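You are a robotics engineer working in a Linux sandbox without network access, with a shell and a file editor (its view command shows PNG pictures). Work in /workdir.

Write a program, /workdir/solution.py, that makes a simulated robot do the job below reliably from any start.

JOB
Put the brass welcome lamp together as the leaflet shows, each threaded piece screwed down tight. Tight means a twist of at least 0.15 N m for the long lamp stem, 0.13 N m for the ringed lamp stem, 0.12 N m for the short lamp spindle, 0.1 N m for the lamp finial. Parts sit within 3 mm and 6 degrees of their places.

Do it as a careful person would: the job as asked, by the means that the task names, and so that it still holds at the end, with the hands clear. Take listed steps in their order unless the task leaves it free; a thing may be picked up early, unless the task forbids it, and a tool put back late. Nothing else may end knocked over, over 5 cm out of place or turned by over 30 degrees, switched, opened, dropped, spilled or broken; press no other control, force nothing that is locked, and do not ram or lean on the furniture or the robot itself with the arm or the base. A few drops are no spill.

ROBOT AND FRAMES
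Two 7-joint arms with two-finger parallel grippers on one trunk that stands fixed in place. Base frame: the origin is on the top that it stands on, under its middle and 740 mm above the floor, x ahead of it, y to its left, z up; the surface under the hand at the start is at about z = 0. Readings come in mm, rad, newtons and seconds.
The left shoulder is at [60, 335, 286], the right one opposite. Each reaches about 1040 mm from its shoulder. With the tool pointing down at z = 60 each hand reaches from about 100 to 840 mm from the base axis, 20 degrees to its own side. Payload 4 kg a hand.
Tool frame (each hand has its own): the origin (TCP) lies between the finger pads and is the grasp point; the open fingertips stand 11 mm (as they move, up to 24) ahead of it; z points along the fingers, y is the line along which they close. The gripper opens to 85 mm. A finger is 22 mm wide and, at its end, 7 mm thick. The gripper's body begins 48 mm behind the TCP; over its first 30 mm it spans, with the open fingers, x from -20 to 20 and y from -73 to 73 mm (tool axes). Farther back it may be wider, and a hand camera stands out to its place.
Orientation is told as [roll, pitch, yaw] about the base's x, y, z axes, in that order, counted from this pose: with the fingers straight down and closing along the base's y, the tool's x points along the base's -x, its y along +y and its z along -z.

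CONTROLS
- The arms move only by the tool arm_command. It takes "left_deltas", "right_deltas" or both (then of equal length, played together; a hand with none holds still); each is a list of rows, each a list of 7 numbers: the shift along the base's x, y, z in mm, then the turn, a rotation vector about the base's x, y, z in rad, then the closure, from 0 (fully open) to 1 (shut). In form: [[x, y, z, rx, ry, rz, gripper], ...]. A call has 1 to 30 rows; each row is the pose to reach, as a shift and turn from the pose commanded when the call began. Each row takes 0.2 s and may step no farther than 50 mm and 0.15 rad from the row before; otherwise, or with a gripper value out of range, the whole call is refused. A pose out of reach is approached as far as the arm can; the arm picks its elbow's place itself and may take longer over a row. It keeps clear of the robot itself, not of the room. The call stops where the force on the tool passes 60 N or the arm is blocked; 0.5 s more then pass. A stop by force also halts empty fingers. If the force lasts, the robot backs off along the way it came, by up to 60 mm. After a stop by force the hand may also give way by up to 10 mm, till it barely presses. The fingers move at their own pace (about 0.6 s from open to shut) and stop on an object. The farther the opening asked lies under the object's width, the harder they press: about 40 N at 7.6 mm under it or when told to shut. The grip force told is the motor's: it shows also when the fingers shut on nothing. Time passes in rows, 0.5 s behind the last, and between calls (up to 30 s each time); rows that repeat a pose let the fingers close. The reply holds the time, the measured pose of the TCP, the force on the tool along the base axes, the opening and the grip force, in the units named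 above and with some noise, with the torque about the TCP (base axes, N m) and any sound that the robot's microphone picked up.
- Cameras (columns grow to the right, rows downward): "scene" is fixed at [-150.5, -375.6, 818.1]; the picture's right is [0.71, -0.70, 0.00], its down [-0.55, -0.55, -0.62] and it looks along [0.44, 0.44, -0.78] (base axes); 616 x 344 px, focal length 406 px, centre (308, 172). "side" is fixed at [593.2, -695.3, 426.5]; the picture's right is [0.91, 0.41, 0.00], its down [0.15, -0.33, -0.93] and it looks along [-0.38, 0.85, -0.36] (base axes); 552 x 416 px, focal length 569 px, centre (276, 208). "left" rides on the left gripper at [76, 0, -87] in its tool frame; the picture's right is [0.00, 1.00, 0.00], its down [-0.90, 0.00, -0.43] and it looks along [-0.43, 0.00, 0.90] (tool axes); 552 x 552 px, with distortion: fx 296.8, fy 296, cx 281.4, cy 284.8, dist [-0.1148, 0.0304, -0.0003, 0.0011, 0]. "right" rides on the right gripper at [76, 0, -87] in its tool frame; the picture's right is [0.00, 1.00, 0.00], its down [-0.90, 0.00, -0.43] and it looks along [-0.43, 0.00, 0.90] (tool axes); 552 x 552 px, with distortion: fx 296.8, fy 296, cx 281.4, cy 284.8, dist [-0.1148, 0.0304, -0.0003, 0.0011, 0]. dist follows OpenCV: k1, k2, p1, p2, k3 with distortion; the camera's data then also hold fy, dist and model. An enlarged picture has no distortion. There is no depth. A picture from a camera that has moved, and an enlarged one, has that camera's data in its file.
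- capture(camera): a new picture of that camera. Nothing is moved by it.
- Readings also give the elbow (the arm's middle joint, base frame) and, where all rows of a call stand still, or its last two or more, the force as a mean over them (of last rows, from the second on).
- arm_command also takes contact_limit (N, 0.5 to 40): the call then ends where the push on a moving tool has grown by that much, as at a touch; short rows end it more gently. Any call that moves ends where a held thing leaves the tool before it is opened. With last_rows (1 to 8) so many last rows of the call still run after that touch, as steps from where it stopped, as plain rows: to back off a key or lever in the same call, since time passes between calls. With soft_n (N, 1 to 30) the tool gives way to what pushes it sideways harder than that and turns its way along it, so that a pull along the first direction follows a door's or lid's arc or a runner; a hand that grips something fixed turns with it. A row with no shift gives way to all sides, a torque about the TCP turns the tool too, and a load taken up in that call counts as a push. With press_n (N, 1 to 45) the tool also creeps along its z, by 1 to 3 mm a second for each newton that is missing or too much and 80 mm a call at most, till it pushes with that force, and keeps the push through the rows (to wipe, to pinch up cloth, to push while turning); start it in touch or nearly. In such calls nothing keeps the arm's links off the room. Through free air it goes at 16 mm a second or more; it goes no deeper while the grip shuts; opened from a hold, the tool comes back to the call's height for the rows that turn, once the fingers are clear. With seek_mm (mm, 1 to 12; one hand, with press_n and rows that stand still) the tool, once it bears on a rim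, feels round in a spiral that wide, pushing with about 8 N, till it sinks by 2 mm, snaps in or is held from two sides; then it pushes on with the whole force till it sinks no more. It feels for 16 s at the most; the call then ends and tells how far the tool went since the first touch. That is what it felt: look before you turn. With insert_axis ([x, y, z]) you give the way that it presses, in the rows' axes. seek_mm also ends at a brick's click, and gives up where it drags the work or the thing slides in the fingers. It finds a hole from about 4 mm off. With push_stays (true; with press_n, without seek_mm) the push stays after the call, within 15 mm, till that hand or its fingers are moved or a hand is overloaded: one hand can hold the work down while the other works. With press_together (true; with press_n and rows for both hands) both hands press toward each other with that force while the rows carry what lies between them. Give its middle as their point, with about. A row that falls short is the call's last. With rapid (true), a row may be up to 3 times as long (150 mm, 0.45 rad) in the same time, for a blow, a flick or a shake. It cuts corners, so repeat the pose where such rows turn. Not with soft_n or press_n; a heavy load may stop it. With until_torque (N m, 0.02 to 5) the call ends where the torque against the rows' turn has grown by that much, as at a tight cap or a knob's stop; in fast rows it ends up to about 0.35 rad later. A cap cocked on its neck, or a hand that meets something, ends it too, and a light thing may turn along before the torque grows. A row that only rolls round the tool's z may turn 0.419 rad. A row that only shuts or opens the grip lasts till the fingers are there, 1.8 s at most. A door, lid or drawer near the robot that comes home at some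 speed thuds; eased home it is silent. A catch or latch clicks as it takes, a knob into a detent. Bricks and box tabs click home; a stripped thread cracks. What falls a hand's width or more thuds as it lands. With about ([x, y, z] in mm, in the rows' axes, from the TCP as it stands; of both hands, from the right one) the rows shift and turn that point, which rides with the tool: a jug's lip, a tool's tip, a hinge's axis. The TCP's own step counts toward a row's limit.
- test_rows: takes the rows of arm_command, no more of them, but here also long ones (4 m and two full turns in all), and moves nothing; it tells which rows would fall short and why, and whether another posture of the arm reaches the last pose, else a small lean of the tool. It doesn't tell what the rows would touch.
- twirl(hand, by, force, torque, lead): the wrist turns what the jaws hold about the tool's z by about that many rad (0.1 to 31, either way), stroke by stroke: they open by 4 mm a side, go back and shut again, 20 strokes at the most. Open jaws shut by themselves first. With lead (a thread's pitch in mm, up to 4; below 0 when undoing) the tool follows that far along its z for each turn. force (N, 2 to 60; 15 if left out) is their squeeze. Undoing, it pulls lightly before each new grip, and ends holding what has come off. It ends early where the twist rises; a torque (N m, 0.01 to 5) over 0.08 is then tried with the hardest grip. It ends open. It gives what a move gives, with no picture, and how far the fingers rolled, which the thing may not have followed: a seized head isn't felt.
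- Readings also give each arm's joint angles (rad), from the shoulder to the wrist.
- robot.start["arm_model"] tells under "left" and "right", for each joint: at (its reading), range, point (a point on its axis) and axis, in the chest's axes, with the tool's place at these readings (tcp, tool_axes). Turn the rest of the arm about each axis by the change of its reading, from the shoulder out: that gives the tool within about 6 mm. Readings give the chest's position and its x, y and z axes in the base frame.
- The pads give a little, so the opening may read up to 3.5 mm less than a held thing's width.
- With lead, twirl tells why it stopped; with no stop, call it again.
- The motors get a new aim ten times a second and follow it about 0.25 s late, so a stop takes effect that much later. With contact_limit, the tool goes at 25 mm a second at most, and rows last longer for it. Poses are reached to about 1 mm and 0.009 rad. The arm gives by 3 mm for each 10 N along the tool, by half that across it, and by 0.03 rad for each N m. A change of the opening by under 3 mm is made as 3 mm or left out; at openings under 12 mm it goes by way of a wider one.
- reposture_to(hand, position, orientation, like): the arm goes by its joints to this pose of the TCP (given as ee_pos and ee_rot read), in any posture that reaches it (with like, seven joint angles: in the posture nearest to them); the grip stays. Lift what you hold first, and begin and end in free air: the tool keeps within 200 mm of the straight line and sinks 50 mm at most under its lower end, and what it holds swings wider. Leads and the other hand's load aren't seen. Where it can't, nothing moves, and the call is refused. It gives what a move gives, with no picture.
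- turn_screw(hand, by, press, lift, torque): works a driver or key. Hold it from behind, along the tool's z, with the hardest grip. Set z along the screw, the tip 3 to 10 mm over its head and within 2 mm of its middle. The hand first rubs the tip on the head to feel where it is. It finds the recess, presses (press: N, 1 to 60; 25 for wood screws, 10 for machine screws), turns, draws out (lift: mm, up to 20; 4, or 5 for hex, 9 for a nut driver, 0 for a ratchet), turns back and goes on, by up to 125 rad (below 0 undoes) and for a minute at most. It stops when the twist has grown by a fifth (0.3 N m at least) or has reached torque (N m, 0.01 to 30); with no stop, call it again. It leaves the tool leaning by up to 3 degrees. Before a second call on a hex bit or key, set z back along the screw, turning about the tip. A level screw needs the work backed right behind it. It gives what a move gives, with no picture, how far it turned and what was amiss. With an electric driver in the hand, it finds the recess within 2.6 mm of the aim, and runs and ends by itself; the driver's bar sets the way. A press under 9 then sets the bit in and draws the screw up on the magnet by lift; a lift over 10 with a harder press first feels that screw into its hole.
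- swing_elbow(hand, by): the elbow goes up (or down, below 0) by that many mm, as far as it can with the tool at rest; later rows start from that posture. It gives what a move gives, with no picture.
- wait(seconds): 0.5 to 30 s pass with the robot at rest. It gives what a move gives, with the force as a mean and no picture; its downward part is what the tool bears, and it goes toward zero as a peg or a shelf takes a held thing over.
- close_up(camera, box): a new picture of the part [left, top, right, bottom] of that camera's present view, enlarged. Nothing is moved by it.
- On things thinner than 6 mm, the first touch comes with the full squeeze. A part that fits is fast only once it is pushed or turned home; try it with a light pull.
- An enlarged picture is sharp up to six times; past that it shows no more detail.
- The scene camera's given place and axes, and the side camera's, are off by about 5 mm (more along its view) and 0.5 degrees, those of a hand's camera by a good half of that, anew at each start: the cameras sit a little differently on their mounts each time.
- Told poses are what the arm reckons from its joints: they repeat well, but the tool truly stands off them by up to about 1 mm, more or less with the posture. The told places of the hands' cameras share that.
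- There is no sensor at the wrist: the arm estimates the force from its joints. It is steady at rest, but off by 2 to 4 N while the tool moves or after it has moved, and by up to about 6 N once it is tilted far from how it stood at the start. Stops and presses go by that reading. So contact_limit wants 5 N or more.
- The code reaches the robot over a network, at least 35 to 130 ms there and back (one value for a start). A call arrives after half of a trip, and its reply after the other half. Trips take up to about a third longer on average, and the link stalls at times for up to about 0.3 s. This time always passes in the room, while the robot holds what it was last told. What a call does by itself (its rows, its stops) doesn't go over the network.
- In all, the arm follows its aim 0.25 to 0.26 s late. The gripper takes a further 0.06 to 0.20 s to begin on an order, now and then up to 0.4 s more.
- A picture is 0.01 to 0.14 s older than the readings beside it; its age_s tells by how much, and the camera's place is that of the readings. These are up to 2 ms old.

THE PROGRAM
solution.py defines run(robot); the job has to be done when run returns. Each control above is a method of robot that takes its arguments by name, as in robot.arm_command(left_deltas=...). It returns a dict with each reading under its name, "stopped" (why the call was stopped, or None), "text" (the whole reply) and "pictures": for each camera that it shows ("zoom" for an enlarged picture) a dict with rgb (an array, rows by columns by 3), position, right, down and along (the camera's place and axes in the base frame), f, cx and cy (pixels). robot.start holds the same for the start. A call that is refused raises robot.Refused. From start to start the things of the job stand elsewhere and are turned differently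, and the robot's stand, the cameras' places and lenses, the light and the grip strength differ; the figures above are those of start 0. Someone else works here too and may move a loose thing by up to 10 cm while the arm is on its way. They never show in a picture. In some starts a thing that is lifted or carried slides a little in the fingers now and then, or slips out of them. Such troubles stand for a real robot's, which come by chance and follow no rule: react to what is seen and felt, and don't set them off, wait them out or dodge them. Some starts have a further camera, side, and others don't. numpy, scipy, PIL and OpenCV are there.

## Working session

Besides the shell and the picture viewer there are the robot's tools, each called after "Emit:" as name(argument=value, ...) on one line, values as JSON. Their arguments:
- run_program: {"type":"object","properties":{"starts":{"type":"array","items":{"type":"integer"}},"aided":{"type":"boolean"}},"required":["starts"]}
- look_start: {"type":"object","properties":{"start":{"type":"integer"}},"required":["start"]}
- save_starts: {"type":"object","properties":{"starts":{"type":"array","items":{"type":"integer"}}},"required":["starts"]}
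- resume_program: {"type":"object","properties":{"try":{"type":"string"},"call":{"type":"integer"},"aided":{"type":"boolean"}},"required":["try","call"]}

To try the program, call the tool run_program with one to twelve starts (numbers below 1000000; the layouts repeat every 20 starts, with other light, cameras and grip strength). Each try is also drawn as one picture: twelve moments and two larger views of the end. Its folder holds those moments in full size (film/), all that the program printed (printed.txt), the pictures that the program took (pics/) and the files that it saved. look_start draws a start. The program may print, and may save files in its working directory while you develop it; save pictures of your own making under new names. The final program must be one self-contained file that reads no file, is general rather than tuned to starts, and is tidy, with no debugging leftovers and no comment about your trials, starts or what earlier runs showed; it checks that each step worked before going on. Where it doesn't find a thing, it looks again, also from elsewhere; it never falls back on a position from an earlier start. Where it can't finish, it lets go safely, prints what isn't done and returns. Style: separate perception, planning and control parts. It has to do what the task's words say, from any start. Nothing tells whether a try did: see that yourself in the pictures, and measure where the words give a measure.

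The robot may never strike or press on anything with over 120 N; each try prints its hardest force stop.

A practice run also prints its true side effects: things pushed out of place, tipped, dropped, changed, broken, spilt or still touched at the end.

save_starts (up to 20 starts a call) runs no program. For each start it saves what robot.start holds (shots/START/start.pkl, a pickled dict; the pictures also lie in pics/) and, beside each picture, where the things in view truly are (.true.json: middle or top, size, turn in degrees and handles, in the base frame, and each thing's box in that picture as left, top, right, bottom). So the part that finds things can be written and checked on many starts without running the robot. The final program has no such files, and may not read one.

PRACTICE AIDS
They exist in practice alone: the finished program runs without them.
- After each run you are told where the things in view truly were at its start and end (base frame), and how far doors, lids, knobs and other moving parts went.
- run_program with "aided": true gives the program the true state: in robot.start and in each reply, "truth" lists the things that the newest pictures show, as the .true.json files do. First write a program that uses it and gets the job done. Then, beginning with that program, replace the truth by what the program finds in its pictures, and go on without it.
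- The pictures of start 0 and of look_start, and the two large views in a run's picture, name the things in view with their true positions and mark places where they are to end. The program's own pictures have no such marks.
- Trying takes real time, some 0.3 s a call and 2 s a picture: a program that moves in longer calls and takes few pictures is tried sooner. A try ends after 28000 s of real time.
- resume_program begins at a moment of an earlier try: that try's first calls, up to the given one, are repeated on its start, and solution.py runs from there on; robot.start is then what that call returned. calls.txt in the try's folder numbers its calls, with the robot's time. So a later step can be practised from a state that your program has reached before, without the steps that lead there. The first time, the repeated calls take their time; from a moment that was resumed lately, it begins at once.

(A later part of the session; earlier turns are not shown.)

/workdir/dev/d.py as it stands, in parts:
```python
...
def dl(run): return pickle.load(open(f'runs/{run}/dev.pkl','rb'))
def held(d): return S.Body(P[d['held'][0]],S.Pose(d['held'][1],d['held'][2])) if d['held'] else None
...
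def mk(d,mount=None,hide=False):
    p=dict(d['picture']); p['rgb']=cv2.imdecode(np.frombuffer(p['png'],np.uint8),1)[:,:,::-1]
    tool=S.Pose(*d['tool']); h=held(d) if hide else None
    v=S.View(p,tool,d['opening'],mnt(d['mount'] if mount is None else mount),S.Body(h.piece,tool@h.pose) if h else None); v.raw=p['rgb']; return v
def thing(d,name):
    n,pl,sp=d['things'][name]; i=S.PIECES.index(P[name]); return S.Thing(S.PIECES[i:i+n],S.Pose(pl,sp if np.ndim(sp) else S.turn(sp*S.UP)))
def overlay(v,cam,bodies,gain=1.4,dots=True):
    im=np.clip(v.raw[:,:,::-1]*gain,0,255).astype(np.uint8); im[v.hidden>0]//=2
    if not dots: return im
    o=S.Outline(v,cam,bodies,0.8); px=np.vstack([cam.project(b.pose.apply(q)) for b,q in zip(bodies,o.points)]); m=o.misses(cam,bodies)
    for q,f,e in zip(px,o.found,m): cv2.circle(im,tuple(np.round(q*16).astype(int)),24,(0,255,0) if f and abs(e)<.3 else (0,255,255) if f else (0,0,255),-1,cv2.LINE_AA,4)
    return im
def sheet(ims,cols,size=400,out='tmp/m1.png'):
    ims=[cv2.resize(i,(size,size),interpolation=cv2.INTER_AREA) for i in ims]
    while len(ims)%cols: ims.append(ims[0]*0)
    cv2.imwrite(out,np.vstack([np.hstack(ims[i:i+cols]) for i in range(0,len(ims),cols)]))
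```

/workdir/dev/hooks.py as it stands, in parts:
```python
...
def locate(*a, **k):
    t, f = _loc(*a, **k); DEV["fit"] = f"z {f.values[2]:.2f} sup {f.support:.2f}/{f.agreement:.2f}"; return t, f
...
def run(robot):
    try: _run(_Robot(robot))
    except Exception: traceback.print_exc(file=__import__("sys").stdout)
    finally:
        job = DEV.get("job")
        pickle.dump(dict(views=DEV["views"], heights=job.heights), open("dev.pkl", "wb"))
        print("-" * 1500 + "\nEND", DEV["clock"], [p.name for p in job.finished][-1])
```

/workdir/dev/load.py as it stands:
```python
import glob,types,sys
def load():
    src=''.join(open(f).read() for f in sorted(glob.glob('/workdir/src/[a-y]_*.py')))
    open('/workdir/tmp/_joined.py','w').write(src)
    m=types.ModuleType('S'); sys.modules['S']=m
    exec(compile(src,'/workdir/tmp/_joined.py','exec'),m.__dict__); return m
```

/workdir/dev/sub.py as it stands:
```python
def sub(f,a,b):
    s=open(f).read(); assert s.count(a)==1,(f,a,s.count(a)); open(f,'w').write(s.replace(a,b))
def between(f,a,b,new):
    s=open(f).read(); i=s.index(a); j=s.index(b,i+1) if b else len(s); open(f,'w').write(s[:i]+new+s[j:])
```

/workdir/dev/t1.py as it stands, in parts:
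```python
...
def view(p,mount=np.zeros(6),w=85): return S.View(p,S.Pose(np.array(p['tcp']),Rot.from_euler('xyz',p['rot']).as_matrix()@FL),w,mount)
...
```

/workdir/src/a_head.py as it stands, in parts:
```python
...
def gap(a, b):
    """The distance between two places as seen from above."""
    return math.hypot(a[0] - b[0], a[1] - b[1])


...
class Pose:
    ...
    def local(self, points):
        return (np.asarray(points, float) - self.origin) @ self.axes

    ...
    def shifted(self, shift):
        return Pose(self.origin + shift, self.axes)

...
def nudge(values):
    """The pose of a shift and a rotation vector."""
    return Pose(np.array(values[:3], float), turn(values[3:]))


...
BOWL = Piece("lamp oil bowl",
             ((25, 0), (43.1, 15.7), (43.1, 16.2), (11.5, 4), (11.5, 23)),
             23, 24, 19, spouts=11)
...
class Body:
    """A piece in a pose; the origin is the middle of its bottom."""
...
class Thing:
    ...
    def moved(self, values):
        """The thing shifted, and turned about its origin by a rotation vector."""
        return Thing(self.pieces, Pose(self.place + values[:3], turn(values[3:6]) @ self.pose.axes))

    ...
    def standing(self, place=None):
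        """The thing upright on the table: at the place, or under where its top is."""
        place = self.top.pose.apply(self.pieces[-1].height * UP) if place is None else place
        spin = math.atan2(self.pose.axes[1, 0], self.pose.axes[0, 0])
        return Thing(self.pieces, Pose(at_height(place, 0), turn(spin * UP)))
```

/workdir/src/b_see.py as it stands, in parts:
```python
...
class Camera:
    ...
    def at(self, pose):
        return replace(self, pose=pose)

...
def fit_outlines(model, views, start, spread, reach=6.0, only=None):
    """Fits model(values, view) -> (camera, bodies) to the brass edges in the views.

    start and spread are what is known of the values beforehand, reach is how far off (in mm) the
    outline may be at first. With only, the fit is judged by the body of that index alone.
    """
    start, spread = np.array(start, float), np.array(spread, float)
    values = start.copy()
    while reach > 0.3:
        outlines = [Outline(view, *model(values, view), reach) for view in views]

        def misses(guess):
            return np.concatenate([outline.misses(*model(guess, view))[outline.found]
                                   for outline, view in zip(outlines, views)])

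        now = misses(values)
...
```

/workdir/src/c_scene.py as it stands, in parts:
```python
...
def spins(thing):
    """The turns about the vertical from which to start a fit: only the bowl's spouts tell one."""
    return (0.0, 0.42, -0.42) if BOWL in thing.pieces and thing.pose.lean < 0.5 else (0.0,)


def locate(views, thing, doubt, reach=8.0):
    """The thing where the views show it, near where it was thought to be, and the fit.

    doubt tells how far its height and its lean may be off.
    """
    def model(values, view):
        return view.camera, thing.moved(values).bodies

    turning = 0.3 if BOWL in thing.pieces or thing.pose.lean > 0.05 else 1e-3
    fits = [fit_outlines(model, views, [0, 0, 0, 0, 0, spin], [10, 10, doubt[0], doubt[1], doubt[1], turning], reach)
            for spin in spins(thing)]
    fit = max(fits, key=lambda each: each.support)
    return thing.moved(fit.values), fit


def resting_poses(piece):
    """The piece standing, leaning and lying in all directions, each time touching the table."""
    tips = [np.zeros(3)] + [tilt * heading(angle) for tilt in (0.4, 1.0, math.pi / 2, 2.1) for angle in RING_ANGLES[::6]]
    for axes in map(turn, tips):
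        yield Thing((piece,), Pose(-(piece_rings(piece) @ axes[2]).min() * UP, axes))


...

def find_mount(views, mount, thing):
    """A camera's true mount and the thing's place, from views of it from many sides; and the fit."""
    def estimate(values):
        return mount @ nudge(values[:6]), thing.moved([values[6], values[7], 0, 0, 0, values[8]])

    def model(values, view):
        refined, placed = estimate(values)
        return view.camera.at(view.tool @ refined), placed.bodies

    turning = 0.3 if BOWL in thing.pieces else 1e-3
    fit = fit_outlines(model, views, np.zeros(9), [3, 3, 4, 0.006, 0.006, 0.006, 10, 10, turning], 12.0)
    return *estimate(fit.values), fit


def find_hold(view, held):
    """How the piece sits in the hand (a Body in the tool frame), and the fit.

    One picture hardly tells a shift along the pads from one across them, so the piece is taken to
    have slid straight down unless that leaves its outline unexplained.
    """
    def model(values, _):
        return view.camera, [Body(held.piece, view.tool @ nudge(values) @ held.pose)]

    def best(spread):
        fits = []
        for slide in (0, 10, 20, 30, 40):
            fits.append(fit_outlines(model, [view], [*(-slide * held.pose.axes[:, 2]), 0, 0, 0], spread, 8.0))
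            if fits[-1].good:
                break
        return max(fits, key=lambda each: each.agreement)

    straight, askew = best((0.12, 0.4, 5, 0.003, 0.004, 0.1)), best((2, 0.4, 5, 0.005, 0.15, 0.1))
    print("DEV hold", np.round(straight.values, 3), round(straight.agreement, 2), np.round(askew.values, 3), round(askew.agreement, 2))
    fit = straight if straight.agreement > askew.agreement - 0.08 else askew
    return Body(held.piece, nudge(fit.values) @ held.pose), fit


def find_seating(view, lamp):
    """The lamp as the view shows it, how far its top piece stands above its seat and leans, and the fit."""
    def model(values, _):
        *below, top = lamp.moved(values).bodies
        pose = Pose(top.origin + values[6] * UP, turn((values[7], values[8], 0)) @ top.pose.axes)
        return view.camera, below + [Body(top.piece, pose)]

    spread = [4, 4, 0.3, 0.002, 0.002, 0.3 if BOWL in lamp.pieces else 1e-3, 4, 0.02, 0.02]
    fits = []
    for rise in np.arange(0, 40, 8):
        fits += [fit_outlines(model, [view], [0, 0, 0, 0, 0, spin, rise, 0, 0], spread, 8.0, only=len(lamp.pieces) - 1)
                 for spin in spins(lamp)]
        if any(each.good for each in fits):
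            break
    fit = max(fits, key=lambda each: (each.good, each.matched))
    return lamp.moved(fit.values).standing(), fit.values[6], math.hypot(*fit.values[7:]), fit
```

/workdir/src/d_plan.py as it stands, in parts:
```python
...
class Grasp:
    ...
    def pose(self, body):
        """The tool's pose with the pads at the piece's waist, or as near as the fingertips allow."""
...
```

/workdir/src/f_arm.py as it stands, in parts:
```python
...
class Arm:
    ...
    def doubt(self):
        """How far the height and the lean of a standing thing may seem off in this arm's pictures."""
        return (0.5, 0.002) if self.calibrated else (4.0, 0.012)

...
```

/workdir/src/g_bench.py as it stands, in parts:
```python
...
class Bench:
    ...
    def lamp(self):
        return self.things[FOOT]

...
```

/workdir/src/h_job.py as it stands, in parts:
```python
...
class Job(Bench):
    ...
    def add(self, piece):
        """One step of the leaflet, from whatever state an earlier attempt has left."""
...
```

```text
DEV seat [-0.159 -0.267  0.213  0.011] 0.97 0.97 69
[1053 v83] add lamp finial DONE
The lamp is put together.
-------------------------------------------------------------------------------------------------------------------------------------------------------------------------------------------------------------------------------------------------------------------------------------------------------------------------------------------------------------------------------------------------------------------------------------------------------------------------------------------------------------------------------------------------------------------------------------------------------------------------------------------------------------------------------------------------------------------------------------------------------------------------------------------------------------------------------------------------------------------------------------------------------------------------------------------------------------------------------------------------------------------------------------------------------------------------------------------------------------------------------------------------------------------------------------------------------------------------------------------------------------------------------------------------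-----------------------------------------------------------------------------------------------------------------------------------------------------------------------------------------------------------------------------------------------------------
END 1058.2 lamp finial

start 17: the program ran to its end; ended at 1087 s after 399 calls; force stops 0; side effects: none; picture: runs/016_start17/film.png
truly, at the start (base frame, mm): lamp foot middle [116.0, 106.0, 30.0], turned -83.0 degrees; lamp drip dish middle [393.0, 448.0, 8.0], turned -92.0 degrees; wide lamp collar middle [238.0, -148.0, 6.0], turned 53.0 degrees; lamp oil bowl middle [422.0, -163.0, 12.0], turned 114.0 degrees; small lamp collar middle [338.0, 105.0, 6.0], turned 109.0 degrees; long lamp stem middle [370.0, 233.0, 40.0], turned 38.0 degrees; ringed lamp stem middle [413.0, 49.0, 40.0], turned 71.0 degrees; short lamp spindle middle [251.0, 171.0, 25.0], turned -137.0 degrees; lamp finial middle [259.0, 113.0, 24.0], turned -102.0 degrees; lamp leaflet middle [645.0, 124.0, 133.0], turned -94.0 degrees; bell push module middle [360.0, -290.0, 17.0], turned -90.0 degrees; switch module middle [270.0, -290.0, 17.0], turned -90.0 degrees; pilot light module middle [360.0, -360.0, 16.0], turned -90.0 degrees
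truly, at the end (base frame, mm): lamp foot middle [116.0, 106.0, 30.0], turned -83.0 degrees; lamp drip dish middle [117.0, 106.0, 43.0], turned -115.0 degrees; wide lamp collar middle [116.0, 106.0, 116.0], turned 90.0 degrees; lamp oil bowl middle [117.0, 110.0, 181.0], turned 165.0 degrees; small lamp collar middle [116.0, 106.0, 227.0], turned 159.0 degrees; long lamp stem middle [116.0, 106.0, 91.0], turned 41.0 degrees; ringed lamp stem middle [116.0, 106.0, 162.0], turned 86.0 degrees; short lamp spindle middle [116.0, 106.0, 217.0], turned -157.0 degrees; lamp finial middle [116.0, 106.0, 256.0], turned -118.0 degrees; switch module middle [270.0, -430.0, 17.0], turned -90.0 degrees; switch module middle [270.0, -360.0, 17.0], turned -90.0 degrees; fuse holder module middle [360.0, -430.0, 18.0], turned -90.0 degrees; pilot light module middle [360.0, -360.0, 16.0], turned -90.0 degrees; switch module middle [270.0, -290.0, 17.0], turned -90.0 degrees; bell push module middle [360.0, -290.0, 17.0], turned -90.0 degrees; switchboard box middle [350.0, -595.0, 20.0], turned -90.0 degrees
 spot lamp foot [116.63, 105.12] [0.6, -0.9] z 0.35 sup 0.99/0.99
DEV hold [-0.006  0.086 -0.144 -0.     0.    -0.001] 0.93 [-0.313  0.076  0.14  -0.001  0.007  0.   ] 0.97
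DEV depth lamp finial [0.41 0.83 4.94] [1.1, -1.0, -0.1] True
DEV twirl 6.999 None [-0.1  0.7 30.9] [-0.004 -0.     0.   ] 2.42 -0.401 34.5
DEV twirl 6.999 None [ 0.1  0.8 30.5] [-0.003 -0.007  0.   ] 2.42 -0.391 34.8
DEV twirl 6.999 None [ 0.2  0.5 30.5] [0.005 0.005 0.   ] 2.42 -0.394 34.8
DEV twirl 6.999 None [ 0.3  0.8 29.8] [0.001 0.013 0.   ] 2.41 -0.391 34.5
DEV twirl 6.999 None [ 0.6  1.  29. ] [-0.015 -0.004  0.   ] 2.42 -0.386 35.1
DEV twirl 3.019 the twist at the wrist rose to the torque asked for [ 0.4  0.9 28.6] [0.008 0.003 0.   ] 3.03 -0.524 34.5
DEV twirl 0.035 the twist at the wrist rose to the torque asked for [ 0.2  0.2 28.4] [ 0.004 -0.002  0.   ] 3.03 -0.522 34.5
DEV seat [-0.2    0.274 -0.528  0.029] 0.96 0.96 68
[1079 v83] add lamp finial DONE
The lamp is put together.
------------------------------------------------------------------------------------------------------------------------------------------------------------------------------------------------------------------------------------------------------------------------------------------------------------------------------------------------------------------------------------------------------------------------------------------------------------------------------------------------------------------------------------------------------------------------------------------------------------------------------------------------------------------------------------------------------------------------------------------------------------------------------------------------------------------------------------------------------------------------------------------------------------------------------------------------------------------------------------------------------------------------------------------------------------------------------------------------------------------------------------------------------------------------------------------------------------------------------------------------------------------------------------------------------------------------------------------------------------------------------------------------------------------------------------------------------------------------------------------------------------------------------------------------------------
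END 1086.5 lamp finial

start 19: the program ran to its end; ended at 713 s after 459 calls; force stops 0; side effects: none; picture: runs/016_start19/film.png
truly, at the start (base frame, mm): lamp foot middle [436.0, 299.0, 30.0], turned -132.0 degrees; lamp drip dish middle [204.0, -58.0, 8.0], turned -38.0 degrees; wide lamp collar middle [203.0, -219.0, 6.0], turned -5.0 degrees; lamp oil bowl middle [385.0, -150.0, 12.0], turned 81.0 degrees; small lamp collar middle [322.0, 151.0, 6.0], turned 5.0 degrees; long lamp stem middle [345.0, 63.0, 40.0], turned 109.0 degrees; ringed lamp stem middle [305.0, 337.0, 40.0], turned 85.0 degrees; short lamp spindle middle [461.0, 13.0, 25.0], turned 3.0 degrees; lamp finial middle [199.0, 133.0, 24.0], turned 37.0 degrees; lamp leaflet middle [659.0, 65.0, 133.0], turned -90.0 degrees
truly, at the end (base frame, mm): lamp foot middle [436.0, 299.0, 30.0], turned -136.0 degrees; lamp drip dish middle [436.0, 299.0, 43.0], turned 29.0 degrees; wide lamp collar middle [340.0, 240.0, 6.0], turned -60.0 degrees; lamp oil bowl middle [385.0, -150.0, 12.0], turned 81.0 degrees; small lamp collar middle [322.0, 151.0, 6.0], turned 5.0 degrees; long lamp stem middle [436.0, 299.0, 91.0], turned 126.0 degrees; ringed lamp stem middle [320.0, 340.0, 40.0], turned 70.0 degrees; short lamp spindle middle [461.0, 13.0, 25.0], turned 3.0 degrees; lamp finial middle [200.0, 120.0, 24.0], turned 44.0 degrees; switch module middle [270.0, -410.0, 17.0], turned -90.0 degrees; switch module middle [270.0, -340.0, 17.0], turned -90.0 degrees; pilot light module middle [360.0, -410.0, 16.0], turned -90.0 degrees; switch module middle [270.0, -480.0, 17.0], turned -90.0 degrees; bell push module middle [360.0, -340.0, 17.0], turned -90.0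 degrees; fuse holder module middle [360.0, -480.0, 18.0], turned -90.0 degrees; cover frame middle [455.0, -410.0, 4.0], turned -90.0 degrees
r [340.83, 240.38] [-0.2, 0.4] z -0.10 sup 1.00/1.00
[645 v101] pick_up left wide lamp collar roll 1.10 tilt 0.0 held [0.11, -0.02, 22.5] w 48.3 F 40.7
Setback: the lamp foot is not where it was
[654 v104] look_around strays [[298.0, 287.0]]
DEV hold [-0.048 -0.064  6.643  0.     0.     0.002] 0.94 [-0.105 -0.055  6.658 -0.     0.003  0.   ] 0.94
[667 v105] put_down done
[671 v106] spot wide lamp collar [339.62, 240.12] [-0.4, 0.1] z 0.04 sup 0.98/0.98
[676 v107] spot wide lamp collar [340.07, 239.8] [0.1, -0.2] z -0.01 sup 1.00/1.00
[680 v107] pick_up left wide lamp collar roll 1.10 tilt 0.0 held [-0.36, -0.03, 22.5] w 48.3 F 40.5
Setback: the lamp foot is not where it was
[689 v110] look_around strays [[295.0, 288.0]]
DEV hold [ 0.042 -0.043  5.71  -0.     0.    -0.   ] 0.94 [ 0.076 -0.049  5.607  0.     0.002  0.001] 0.94
[703 v111] put_down done
Not done: wide lamp collar, ringed lamp stem, lamp oil bowl, short lamp spindle, small lamp collar, lamp finial
-----------------------------------------------------------------------------------------------------------------------------------------------------------------------------------------------------------------------------------------------------------------------------------------------------------------------------------------------------------------------------------------------------------------------------------------------------------------------------------------------------------------------------------------------------------------------------------------------------------------------------------------------------------------------------------------------------------------------------------------------------------------------------------------------------------------------------------------------------------------------------------------------------------------------------------------------------------------------------------------------------------------------------------------------------------------------------------------------------------------------------------------------------------------------------------------------------------------------------------------------------------------------------------------------------------------------------------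-------------------------------------------------------------------------------------------------------------------------------------------------------------------------------------------------------------------------
END 713.1 long lamp stem
```

```bash
cd /workdir && sed -i 's/"-" \* 1500/"-" * 2600/' dev/hooks.py && cat > tmp/a.py <<'EOF'
import sys; sys.path.insert(0,'dev')
from d import *
ims=[]
for run,i in (('016_start3',83),('016_start9',101),('016_start19',107)):
    D=dl(run); d=D['views'][i]; v=mk(d,hide=True); t=thing(d,'lamp foot')
    th,fit=S.locate([v],t,(0.5,0.002))
    print(run,d['tag'],fit.values.round(2),fit.support,fit.agreement,fit.points, v.tool.local(t.place).round(0))
    ims.append(overlay(v,v.camera,th.bodies))
sheet(ims,3,450)
EOF
python3 tmp/a.py
```

```text
016_start3 /add/put_on/take_aim/spot [ 0.48  0.16 -0.39 -0.    0.   -0.  ] 0.7185185185185186 0.7185185185185186 97 [ 46. -96. 132.]
016_start9 /add/put_on/take_aim/spot [-0.39  0.34 -0.26  0.    0.   -0.  ] 0.6906474820143885 0.6906474820143885 96 [ 46. -96. 182.]
016_start19 /add/put_on/take_aim/spot [ 0.21 -0.48 -0.22  0.    0.    0.  ] 0.6956521739130435 0.6956521739130435 96 [ 45. -96. 184.]
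```

View /workdir/tmp/m1.png

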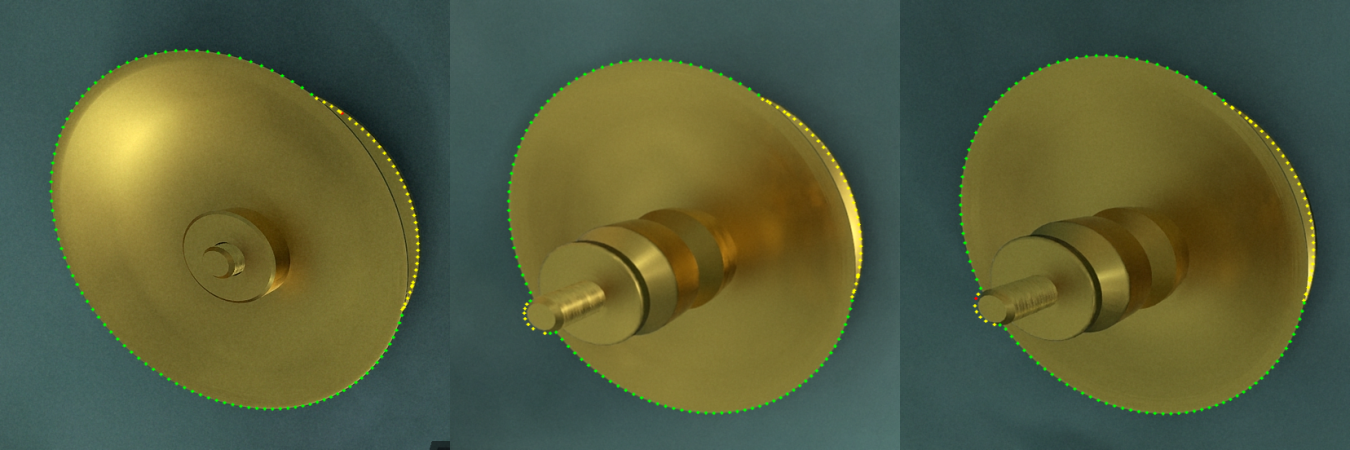

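```bash
cd /workdir && python3 - <<'EOF'
import sys; sys.path.insert(0,'dev')
from sub import *
between('src/c_scene.py','def locate(views','def resting_poses','''def play(thing):
    """How far each piece that only slips on may sit off the lamp's axis, in x and in y."""
    return [0.5] * 2 * sum(not piece.lead for piece in thing.pieces[1:])


def with_play(thing, shifts):
    """The thing's bodies, with those that only slip on shifted off its axis."""
    pairs = iter(np.reshape(shifts, (-1, 2)))
    return [Body(body.piece, body.pose.shifted((*next(pairs), 0))) if index and not body.piece.lead else body
            for index, body in enumerate(thing.bodies)]


def locate(views, thing, doubt, reach=8.0):
    """The thing where the views show it, near where it was thought to be, and the fit.

    doubt tells how far its height and its lean may be off.
    """
    def model(values, view):
        return view.camera, with_play(thing.moved(values), values[6:])

    turning = 0.3 if BOWL in thing.pieces or thing.pose.lean > 0.05 else 1e-3
    spread = [10, 10, doubt[0], doubt[1], doubt[1], turning] + play(thing)
    fits = [fit_outlines(model, views, [0, 0, 0, 0, 0, spin], spread, reach) for spin in spins(thing)]
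    fit = max(fits, key=lambda each: each.support)
    return thing.moved(fit.values), fit


''')
between('src/c_scene.py','def find_mount','def find_hold','''def find_mount(views, mount, thing):
    """A camera's true mount and the thing's place, from views of it from many sides; and the fit."""
    def estimate(values):
        return mount @ nudge(values[:6]), thing.moved([values[6], values[7], 0, 0, 0, values[8]])

    def model(values, view):
        refined, placed = estimate(values)
        return view.camera.at(view.tool @ refined), with_play(placed, values[9:])

    spread = [3, 3, 4, 0.006, 0.006, 0.006, 10, 10, 0.3 if BOWL in thing.pieces else 1e-3] + play(thing)
    fit = fit_outlines(model, views, [], spread, 12.0)
    return *estimate(fit.values), fit


''')
sub('src/c_scene.py','''        *below, top = lamp.moved(values).bodies
''','''        *below, top = with_play(lamp.moved(values), values[9:])
''')
sub('src/c_scene.py','''1e-3, 4, 0.02, 0.02]
''','''1e-3, 4, 0.02, 0.02] + play(lamp)
''')
sub('src/c_scene.py','''[0, 0, 0, 0, 0, spin, rise, 0, 0], spread''','''[0, 0, 0, 0, 0, spin, rise], spread''')
sub('src/c_scene.py','''math.hypot(*fit.values[7:]), fit''','''math.hypot(*fit.values[7:9]), fit''')
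sub('src/b_see.py','''    start and spread are what is known of the values beforehand, reach is how far off (in mm) the
    outline may be at first. With only, the fit is judged by the body of that index alone.
    """
    start, spread = np.array(start, float), np.array(spread, float)
''','''    start (0 where it is left out) and spread are what is known of the values beforehand, reach is
    how far off the outline may be at first. With only, the body of that index alone judges the fit.
    """
    start, spread = np.pad(np.array(start, float), (0, len(spread) - len(start))), np.array(spread, float)
''')
EOF
cat > tmp/a.py <<'EOF'
import sys; sys.path.insert(0,'dev')
from d import *
import glob
for run in sorted(glob.glob('runs/016_*')):
    D=dl(run[5:]); out=[]; seen=set()
    for i,d in enumerate(D['views']):
        if d['tag'].endswith('take_aim/spot'):
            t=thing(d,'lamp foot')
            if len(t.pieces) in seen: continue
            seen.add(len(t.pieces))
            v=mk(d,hide=True); t0=time.time()
            th,fit=S.locate([v],t,(0.5,0.002)); dt=time.time()-t0
            pl=S.play; S.play=lambda t:[1e-4]*len(pl(t)); th0,fit0=S.locate([v],t,(0.5,0.002)); S.play=pl
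            out.append(f"{len(t.pieces)}:{fit0.agreement:.2f}>{fit.agreement:.2f} d{S.gap(th.standing().place,th0.standing().place):.1f}")
    print(run[9:],' | '.join(out),round(dt,1))
EOF
python3 tmp/a.py; python3 dev/stats.py 016 300
```

```text
start1 1:0.96>0.96 d0.0 | 2:0.90>0.96 d0.4 | 3:0.95>0.97 d0.4 | 4:0.82>0.98 d0.3 | 5:1.00>0.99 d0.0 | 6:0.99>0.99 d0.4 | 7:0.87>0.98 d0.6 | 8:0.94>0.99 d0.4 0.4
start12 1:0.96>0.96 d0.0 | 2:0.97>0.97 d0.4 | 3:0.99>1.00 d0.6 | 4:0.98>0.99 d0.3 | 5:1.00>0.98 d0.1 | 6:0.99>0.99 d0.6 | 7:0.99>0.99 d0.8 | 8:1.00>0.99 d0.6 0.4
start13 1:0.94>0.94 d0.0 | 2:0.85>0.93 d0.3 | 3:0.77>0.97 d0.8 | 4:0.91>0.95 d0.1 | 5:0.83>0.99 d0.0 | 6:0.99>0.99 d0.2 | 7:0.93>0.98 d0.3 | 8:0.90>0.98 d0.2 0.4
start16 1:0.91>0.91 d0.0 | 2:0.85>0.99 d0.5 | 3:0.88>0.99 d0.7 | 4:0.93>1.00 d0.3 | 5:0.93>0.96 d0.2 | 6:0.91>1.00 d0.1 | 7:1.00>0.99 d0.0 | 8:0.99>0.98 d0.1 0.4
start17 1:0.93>0.93 d0.0 | 2:0.88>1.00 d0.4 | 3:0.99>0.99 d0.4 | 4:0.99>0.99 d0.3 | 5:0.99>0.99 d0.0 | 6:0.98>1.00 d0.7 | 7:0.99>0.98 d1.0 | 8:0.99>1.00 d0.6 0.4
start19 1:0.97>0.97 d0.0 | 2:0.81>0.99 d0.7 | 3:0.69>1.00 d0.9 0.1
start3 1:0.95>0.95 d0.0 | 2:0.75>0.95 d0.8 0.0
start4 1:0.99>0.99 d0.0 | 2:0.94>0.96 d0.5 | 3:0.94>0.96 d0.5 | 4:0.93>0.96 d0.3 | 5:0.91>1.00 d0.0 | 6:0.99>1.00 d0.2 | 7:0.96>0.99 d0.0 | 8:0.96>0.98 d0.1 0.4
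start7 1:0.95>0.95 d0.0 | 2:0.91>0.96 d0.6 | 3:0.87>0.95 d0.5 | 4:0.86>0.98 d0.4 | 5:0.89>0.99 d0.1 | 6:0.97>0.99 d0.5 | 7:0.98>1.00 d0.9 | 8:0.97>1.00 d0.8 0.5
start9 1:0.91>0.91 d0.0 | 2:0.88>0.97 d0.3 | 3:0.69>0.98 d0.7 0.1
016_start1 tilt lamp drip dish -0.3|moved lamp drip dish|slide ringed lamp stem [-0.029, 0.048, -0.028, -0.001, -0.001, 0.002, 0.84] [-3.439, 0.035, 2.584, 0.0, 0.063, -0.005, 0.94]|Setback: the ringed lamp stem has shifted in the hand|moved ringed lamp stem|tilt ringed lamp stem 0.17|moved ringed lamp stem|sl
016_start12 slide lamp oil bowl 3.7|The lamp is put together.
016_start13 moved lamp drip dish|moved long lamp stem|moved wide lamp collar|slide ringed lamp stem [-0.058, 0.105, -0.227, 0.001, -0.003, 0.005, 0.89] [-2.05, -0.019, 1.547, -0.001, 0.028, 0.005, 1.0]|slide lamp oil bowl 6.0|The lamp is put together.
016_start16 moved lamp drip dish|The lamp is put together.
016_start17 moved lamp drip dish|The lamp is put together.
016_start19 tilt ringed lamp stem 0.17|moved ringed lamp stem|Setback: the lamp finial is not where it was|moved lamp finial|Setback: the lamp foot is not where it was|moved wide lamp collar|Setback: the lamp foot is not where it was|moved wide lamp collar|[475] arm_command: stopped in row 3 (left hand): the he
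016_start3 slide lamp drip dish [0.142, 0.012, -0.217, -0.001, 0.005, -0.002, 0.79] [0.603, 0.142, -0.15, 0.001, -0.001, 0.002, 1.0]|Setback: the lamp foot is not where it was|moved long lamp stem|Setback: the lamp foot is not where it was|moved long lamp stem|Setback: the lamp foot is not where it was|moved l
016_start4 Setback: the lamp foot is not where it was|tilt lamp drip dish -0.17|moved lamp drip dish|moved lamp finial|The lamp is put together.
016_start7 tilt wide lamp collar 0.3|moved wide lamp collar|slide lamp drip dish 7.8|Setback: the wide lamp collar is not where it was|The lamp is put together.
016_start9 tilt lamp drip dish -0.17|moved lamp drip dish|tilt long lamp stem -0.17|moved long lamp stem|Setback: the lamp foot is not where it was|moved wide lamp collar|Setback: the lamp foot is not where it was|moved wide lamp collar|Setback: the lamp foot is not where it was|moved wide lamp collar|Setback:
lamp drip dish
    w 16 min 28.3 med 29.65 max 30.1
    hold 17 min [-0.25 -0.24 -0.45  0.79] med [-0.04  0.01 -0.02  1.  ] max [0.15 0.22 7.77 1.  ]
    depth 11 min [-0.49 -0.39 -0.52] med [ 0.04  0.12 -0.04] max [0.46 0.74 3.48]
    seat 10 min [-0.06  0.1   0.78] med [0.31 0.2  1.  ] max [0.53 1.1  1.  ]
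long lamp stem
    w 21 min 24.9 med 29.2 max 29.7
    hold 21 min [-0.1  -0.26 -0.45  0.92] med [-0.02  0.11  0.45  1.  ] max [ 0.06  0.3  25.89  1.  ]
    depth 9 min [-0.66 -1.18  3.76] med [0.08 0.08 4.14] max [0.85 1.31 4.75]
    seat 9 min [-1.29  0.7   0.95] med [-0.65  1.3   0.99] max [-0.2  1.8  1. ]
    tw 9 min 18.88 med 19.06 max 19.36
wide lamp collar
    w 27 min 48.3 med 49.2 max 50.1
    hold 27 min [-0.25 -0.27 -0.46  0.9 ] med [-0.1  -0.05  0.19  0.99] max [0.15 0.32 6.64 1.  ]
    depth 7 min [-0.09 -0.53 -0.44] med [ 0.01 -0.16 -0.06] max [0.41 0.06 0.76]
    seat 7 min [-0.42  0.1   0.95] med [-0.2   0.5   0.99] max [0.18 0.8  1.  ]
ringed lamp stem
    w 14 min 25.2 med 25.35 max 26.1
    hold 17 min [-0.07 -0.15 -0.56  0.84] med [-0.02  0.06 -0.04  0.96] max [0.07 0.22 0.62 1.  ]
    depth 7 min [-0.79 -1.45  2.23] med [-0.24  0.52  3.94] max [0.4  0.9  4.29]
    seat 7 min [-0.86  0.5   0.88] med [-0.32  0.9   0.98] max [0.27 1.4  1.  ]
    tw 7 min 18.78 med 19.13 max 19.37
lamp oil bowl
    w 7 min 22.9 med 23.7 max 24.1
    hold 7 min [-0.19 -0.15 -0.05  0.98] med [ 0.02 -0.04  0.19  0.99] max [0.07 0.17 6.02 1.  ]
    depth 7 min [-0.38 -0.65 -0.66] med [-0.1   0.25 -0.22] max [0.43 0.55 0.15]
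    seat 7 min [-1.16  0.3   0.89] med [-0.27  0.6   0.94] max [0.36 1.3  0.97]
short lamp spindle
    w 7 min 23.1 med 23.5 max 24.1
    hold 7 min [-0.04 -0.28 -0.53  0.96] med [-0.02  0.05 -0.13  0.99] max [0.   0.2  0.17 1.  ]
    depth 7 min [-0.43 -0.25  5.95] med [0.02 0.23 6.23] max [0.28 0.73 6.63]
    seat 7 min [-0.55  0.4   0.93] med [0.32 0.6  1.  ] max [0.9 1.6 1. ]
    tw 7 min 38.01 med 38.19 max 47.0
small lamp collar
    w 7 min 35.1 med 35.6 max 36.0
    hold 7 min [-0.17 -0.2  -0.79  0.99] med [-0.09  0.06 -0.34  1.  ] max [-0.02  0.25 -0.04  1.  ]
    depth 7 min [-0.6  -0.83 -0.26] med [-0.13 -0.03  0.29] max [0.67 0.46 0.49]
    seat 7 min [-0.16  0.3   0.95] med [0.17 0.9  0.98] max [0.46 1.9  1.  ]
lamp finial
    w 9 min 22.8 med 23.1 max 23.7
    hold 9 min [-0.06 -0.27 -0.14  0.9 ] med [-0.01  0.06  0.11  0.93] max [0.05 0.25 0.41 1.  ]
    depth 7 min [-1.04 -0.19  4.29] med [-0.55  0.19  4.62] max [0.41 0.9  4.94]
    seat 7 min [-1.33  0.7   0.87] med [-0.08  1.7   0.97] max [0.44 3.1  1.  ]
    tw 7 min 37.47 med 37.86 max 38.31
```

```bash
cd /workdir && cat > tmp/a.py <<'EOF'
import sys; sys.path.insert(0,'dev')
from d import *
ims=[]
for run,name,k in (('016_start1','ringed lamp stem',0),('016_start13','ringed lamp stem',0),('016_start3','lamp drip dish',0)):
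    D=dl(run); d=[d for d in D['views'] if d['tag'].endswith('take_aim/check_hold') and d['held'][0]==name][k]; v=mk(d); h=held(d)
    ims.append(overlay(v,v.camera,[S.Body(h.piece,v.tool@h.pose)]))
sheet(ims,3,500)
EOF
python3 tmp/a.py; grep -A3 "pick_up.*ringed" runs/016_start1/printed.txt | cut -c1-170
```

```text
[365 v54] pick_up left ringed lamp stem roll 3.11 tilt 0.0 held [-0.13, 0.08, 40.0] w 25.2 F 39.9
[367 v55] spot lamp foot [259.09, 185.79] [0.1, -0.2] z 0.07 sup 0.82/0.82
DEV hold [-0.029  0.048 -0.028 -0.001 -0.001  0.002] 0.84 [-3.439  0.035  2.584  0.     0.063 -0.005] 0.94
Setback: the ringed lamp stem has shifted in the hand
--
[401 v59] pick_up left ringed lamp stem roll 0.98 tilt 0.17 held [-4.89, -0.06, 41.57] w 25.2 F 40.0
DEV hold [-0.008  0.161 -0.042 -0.    -0.001 -0.008] 0.97 [ 0.023  0.161 -0.069 -0.    -0.002 -0.006] 0.97
[410 v60] put_down done
[417 v61] spot ringed lamp stem [320.47, 279.72] [0.5, -0.3] z 0.11 sup 0.96/0.96
--
[428 v62] pick_up left ringed lamp stem roll 3.86 tilt 0.0 held [-0.02, 0.06, 40.4] w 25.2 F 40.2
[431 v63] spot lamp foot [259.09, 185.88] [0.1, -0.1] z 0.20 sup 0.83/0.83
DEV hold [-0.027  0.056  0.005 -0.001 -0.001  0.001] 0.84 [-3.5    0.039  2.651  0.     0.065 -0.003] 0.94
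Setback: the ringed lamp stem has shifted in the hand
--
[465 v67] pick_up left ringed lamp stem roll 0.98 tilt 0.17 held [-4.82, -0.06, 41.07] w 25.2 F 40.2
DEV hold [-0.022  0.207  0.045 -0.    -0.002  0.012] 0.98 [-0.006  0.206  0.027 -0.    -0.003  0.013] 0.98
[474 v68] put_down done
[481 v69] spot ringed lamp stem [320.34, 280.75] [0.3, 0.8] z 0.25 sup 0.94/0.94
--
[492 v70] pick_up left ringed lamp stem roll 3.85 tilt 0.0 held [0.11, 0.0, 40.2] w 25.2 F 40.0
[495 v71] spot lamp foot [259.18, 185.73] [0.2, -0.3] z 0.06 sup 0.84/0.84
DEV hold [-0.047  0.079 -0.041 -0.    -0.002  0.002] 0.84 [-3.804  0.057  2.844  0.001  0.069 -0.009] 0.93
Setback: the ringed lamp stem has shifted in the hand
--
[532 v75] pick_up left ringed lamp stem roll 0.98 tilt 0.17 held [-5.25, -0.06, 41.72] w 25.2 F 40.2
DEV hold [-0.014  0.178 -0.151 -0.    -0.002  0.005] 0.97 [ 0.097  0.185 -0.26  -0.    -0.003  0.005] 0.98
[542 v76] put_down done
[548 v77] spot ringed lamp stem [320.58, 280.38] [0.6, 0.4] z 0.20 sup 0.96/0.96
--
[559 v78] pick_up left ringed lamp stem roll 3.85 tilt 0.0 held [0.2, -0.14, 40.4] w 25.2 F 39.4
[563 v79] spot lamp foot [259.36, 186.01] [0.4, 0.0] z 0.14 sup 0.83/0.83
DEV hold [-0.04   0.028 -0.189 -0.003 -0.002  0.002] 0.85 [-1.201  0.043  0.793 -0.003  0.017  0.019] 0.96
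DEV depth ringed lamp stem [-0.79  0.52  2.83] [0.2, 0.0, -3.1] True
```

View /workdir/tmp/m1.png

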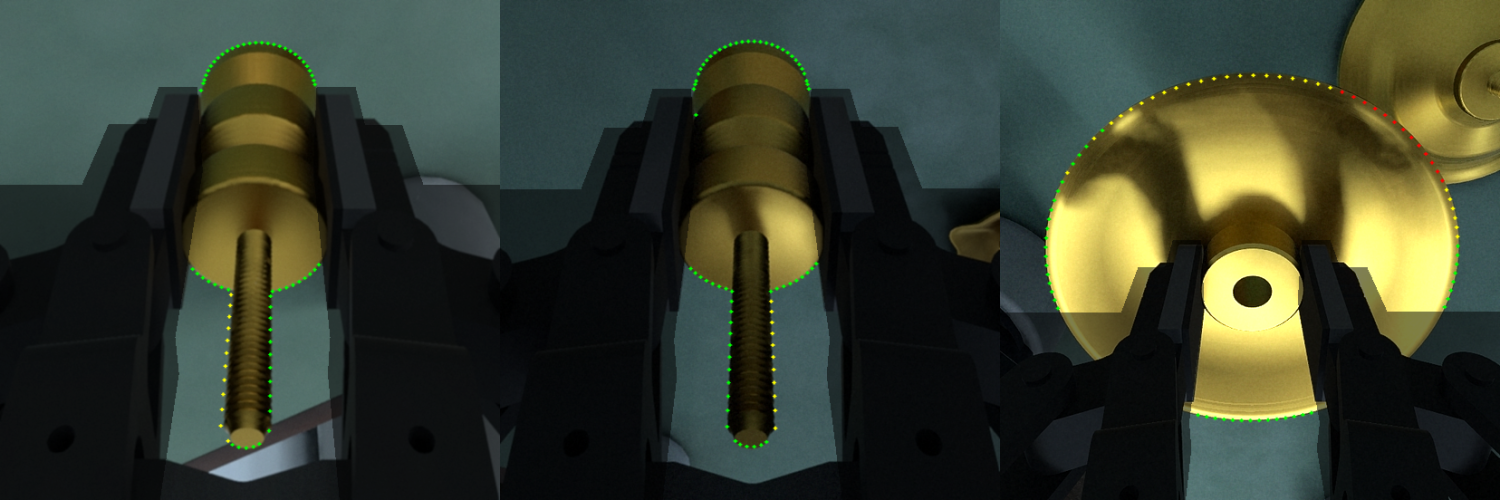

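```bash
cd /workdir && cat runs/01[456]_*/printed.txt | grep "DEV hold" | python3 -c "
import sys,re
for l in sys.stdin:
    v=[float(x) for x in re.findall(r'-?\d+\.?\d*(?:e-?\d+)?',l)]
    if v[6]<0.88 or v[2]>1.5: print(v[:3],v[6],'|',v[7:10],v[11],v[13])
"; grep -B2 -A4 "left the" runs/016_start19/printed.txt | cut -c1-170; grep -B3 -A3 "finial is not" runs/016_start19/printed.txt | cut -c1-170;  grep "DEV depth lamp drip\|twirl.*" runs/016_start7/printed.txt | head -2; for s in 1 12 13 16 17 4 7; do grep -A8 "DEV depth short" runs/016_start$s/printed.txt | awk '/twirl/{printf "%s ",$3}'; echo; done
```

```text
[-0.171, 0.051, 4.029] 0.99 | [-0.489, 0.041, 3.93] 0.016 0.99
[-0.009, 0.036, -5.446] 0.19 | [0.6, 0.175, 24.902] 0.002 1.0
[0.028, -0.159, 28.646] 0.54 | [2.81, 0.202, 25.6] -0.011 0.93
[0.035, -0.037, 3.294] 0.97 | [-0.299, -0.062, 3.582] 0.009 0.99
[-0.078, -0.072, -4.181] 0.64 | [-2.079, -0.079, -2.826] 0.001 0.94
[0.046, -0.0, 2.327] 0.96 | [-0.673, -0.0, 2.835] 0.02 0.99
[0.019, -0.088, 2.406] 1.0 | [-0.501, -0.095, 2.779] 0.012 1.0
[-0.018, -0.063, 2.613] 1.0 | [-0.879, -0.077, 3.335] 0.015 1.0
[0.014, -0.029, 7.244] 1.0 | [-0.163, 0.004, 6.966] 0.008 1.0
[-0.029, 0.048, -0.028] 0.84 | [-3.439, 0.035, 2.584] 0.063 0.94
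[-0.027, 0.056, 0.005] 0.84 | [-3.5, 0.039, 2.651] 0.065 0.94
[-0.047, 0.079, -0.041] 0.84 | [-3.804, 0.057, 2.844] 0.069 0.93
[-0.04, 0.028, -0.189] 0.85 | [-1.201, 0.043, 0.793] 0.017 0.96
[0.072, -0.058, 3.723] 0.99 | [0.135, -0.05, 3.707] -0.0 0.99
[-0.189, 0.026, 6.017] 1.0 | [-0.326, 0.04, 6.064] -0.001 0.96
[0.055, -0.057, 5.335] 0.96 | [0.196, -0.052, 5.434] -0.014 0.97
[-0.048, -0.064, 6.643] 0.94 | [-0.105, -0.055, 6.658] 0.003 0.94
[0.042, -0.043, 5.71] 0.94 | [0.076, -0.049, 5.607] 0.002 0.94
[0.142, 0.012, -0.217] 0.79 | [0.603, 0.142, -0.15] -0.001 1.0
[-0.1, -0.026, 25.892] 1.0 | [-0.492, 0.017, 26.57] -0.014 0.96
[-0.078, 0.136, 3.126] 1.0 | [-0.599, 0.192, 3.625] 0.002 1.0
[-0.048, 0.113, 5.46] 1.0 | [-0.301, 0.148, 5.749] 0.0 1.0
[-0.054, -0.025, 7.772] 1.0 | [-0.075, -0.048, 7.76] 0.002 1.0
[-0.02, 0.219, -0.559] 0.87 | [-0.755, 0.24, 0.086] 0.01 0.9
[465 v69] spot wide lamp collar [340.15, 239.84] [0.2, 0.8] z -0.15 sup 0.99/0.99
[471 v70] spot wide lamp collar [339.87, 239.97] [-0.1, 1.0] z -0.07 sup 1.00/1.00
   [475] arm_command: stopped in row 3 (left hand): the held thing left the tool; the commanded pose is now the measured one
Setback: the left arm stopped on its way: stopped in row 3 (left hand): the held thing left the tool; the commanded pose is now the measured one
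Setback: the wide lamp collar has slipped out of the hand
[494 v76] spot wide lamp collar [337.41, 242.5] [0.4, 0.5] z -0.23 sup 0.99/0.99
[500 v77] spot wide lamp collar [337.21, 242.36] [0.2, 0.4] z -0.32 sup 1.00/1.00
[506 v77] pick_up left wide lamp collar roll 1.09 tilt 0.0 held [-0.17, -0.02, 22.6] w 48.3 F 41.2
DEV hold [ 0.004 -0.05  -0.319  0.     0.002  0.004] 0.98 [-0.64  -0.019  0.346  0.     0.009 -0.   ] 0.99
[115 v31] put_down done
[151 v40] calibrate right [1.31, 3.01, 0.41]
Setback: the lamp finial is not where it was
[168 v44] spot lamp finial [154.62, 166.12] [-0.4, 1.1] z 0.42 sup 1.00/1.00
[174 v45] spot lamp finial [154.95, 166.01] [-0.1, 1.0] z -0.03 sup 0.98/0.98
[180 v45] pick_up right lamp finial roll 3.07 tilt 0.0 held [0.27, -0.0, 27.0] w 23.7 F 40.2
DEV depth lamp drip dish [0.22 0.2  3.48] [1.4, -2.3, -1.8] True
DEV depth lamp drip dish [-0.12  0.23 -0.09] [-3.0, -2.9, -1.3] True
6.999 6.999 6.999 6.999 6.999 2.845 0.297 
6.999 6.999 6.999 6.999 6.999 3.56 1.047 2.007 
6.999 6.999 6.999 6.999 6.999 3.159 0.035 
6.999 6.999 6.999 6.999 6.999 3.019 0.017 
6.999 6.999 6.999 6.999 6.999 3.63 0.524 0.035 
6.999 6.999 6.999 6.999 6.999 2.985 0.035 
6.999 6.999 6.999 6.999 6.999 3.019 0.384 
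```

```bash
cd /workdir && grep -A13 "DEV depth short" runs/016_start12/printed.txt | cut -c1-170; for s in 1 12 13 16 17 4 7; do awk '/DEV depth/{printf "\n%s: ",$3} /DEV twirl/{ if ($3!="6.999") printf "%s%s ",$3,($4=="None"?"":"T")}' runs/016_start$s/printed.txt | grep T | tr '\n' '|'; echo; done
```

```text
DEV depth short lamp spindle [-0.43  0.61  6.63] [0.8, 0.5, -0.1] True
DEV twirl 6.999 None [-0.7  0.8 33.6] [-0.009  0.002  0.   ] 2.43 -0.429 35.6
DEV twirl 6.999 None [-0.5  1.2 32. ] [0.003 0.005 0.   ] 2.42 -0.4 35.6
DEV twirl 6.999 None [-0.5  1.3 30.5] [-0.009  0.006  0.   ] 2.43 -0.389 35.6
DEV twirl 6.999 None [-0.4  1.  29.3] [0.004 0.008 0.   ] 2.42 -0.382 35.6
DEV twirl 6.999 None [-0.5  1.2 28.2] [-0.003 -0.004  0.   ] 2.42 -0.379 36.0
DEV twirl 3.56 the twist at the wrist rose to the torque asked for [-0.6  1.  27.8] [ 0.004 -0.001  0.   ] 2.52 -0.356 36.3
DEV twirl 1.047 the twist at the wrist rose to the torque asked for [-0.6  0.  27.9] [-0.002  0.     0.   ] 2.52 -0.365 36.3
DEV twirl 2.007 None [-1.6  0.5 28. ] [-0.003 -0.002  0.   ] 1.14 -0.696 36.3
DEV twirl 5.358 the twist at the wrist rose to the torque asked for [-0.3  1.  27.1] [0.005 0.004 0.   ] 0.85 -0.754 35.3
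DEV twirl 0.035 the twist at the wrist rose to the torque asked for [-0.4  0.3 27.2] [0.005 0.002 0.   ] 3.03 -0.237 35.6
DEV seat [-0.087  0.136  0.868  0.004] 0.94 0.94 47
[849 v75] add short lamp spindle DONE
[854 v76] spot small lamp collar [348.79, 127.02] [-0.2, 0.0] z 0.53 sup 0.99/0.99
long: 5.131T 0.017T |ringed: 5.131T 0.0T |short: 2.845T 0.297T |lamp: 2.845T 0.017T |
long: 5.061T 0.297T |ringed: 5.341T 0.035T |short: 3.56T 1.047T 2.007 5.358T 0.035T |lamp: 2.443T 0.035T |
long: 4.887T 0.0T |ringed: 4.887T 0.279T |short: 3.159T 0.035T |lamp: 2.635T 0.017T |
long: 5.061T 0.017T |ringed: 4.765T 0.017T |short: 3.019T 0.017T |lamp: 2.845T 0.017T |
long: 4.887T 0.017T |ringed: 4.887T 0.035T |short: 3.63T 0.524T 0.035T |lamp: 3.019T 0.035T |
long: 5.061T 0.0T |ringed: 5.166T 0.017T |short: 2.985T 0.035T |lamp: 3.142T 0.035T |
long: 5.061T 0.035T |ringed: 4.887T 0.209T |short: 3.019T 0.384T |lamp: 3.299T 0.017T |
```

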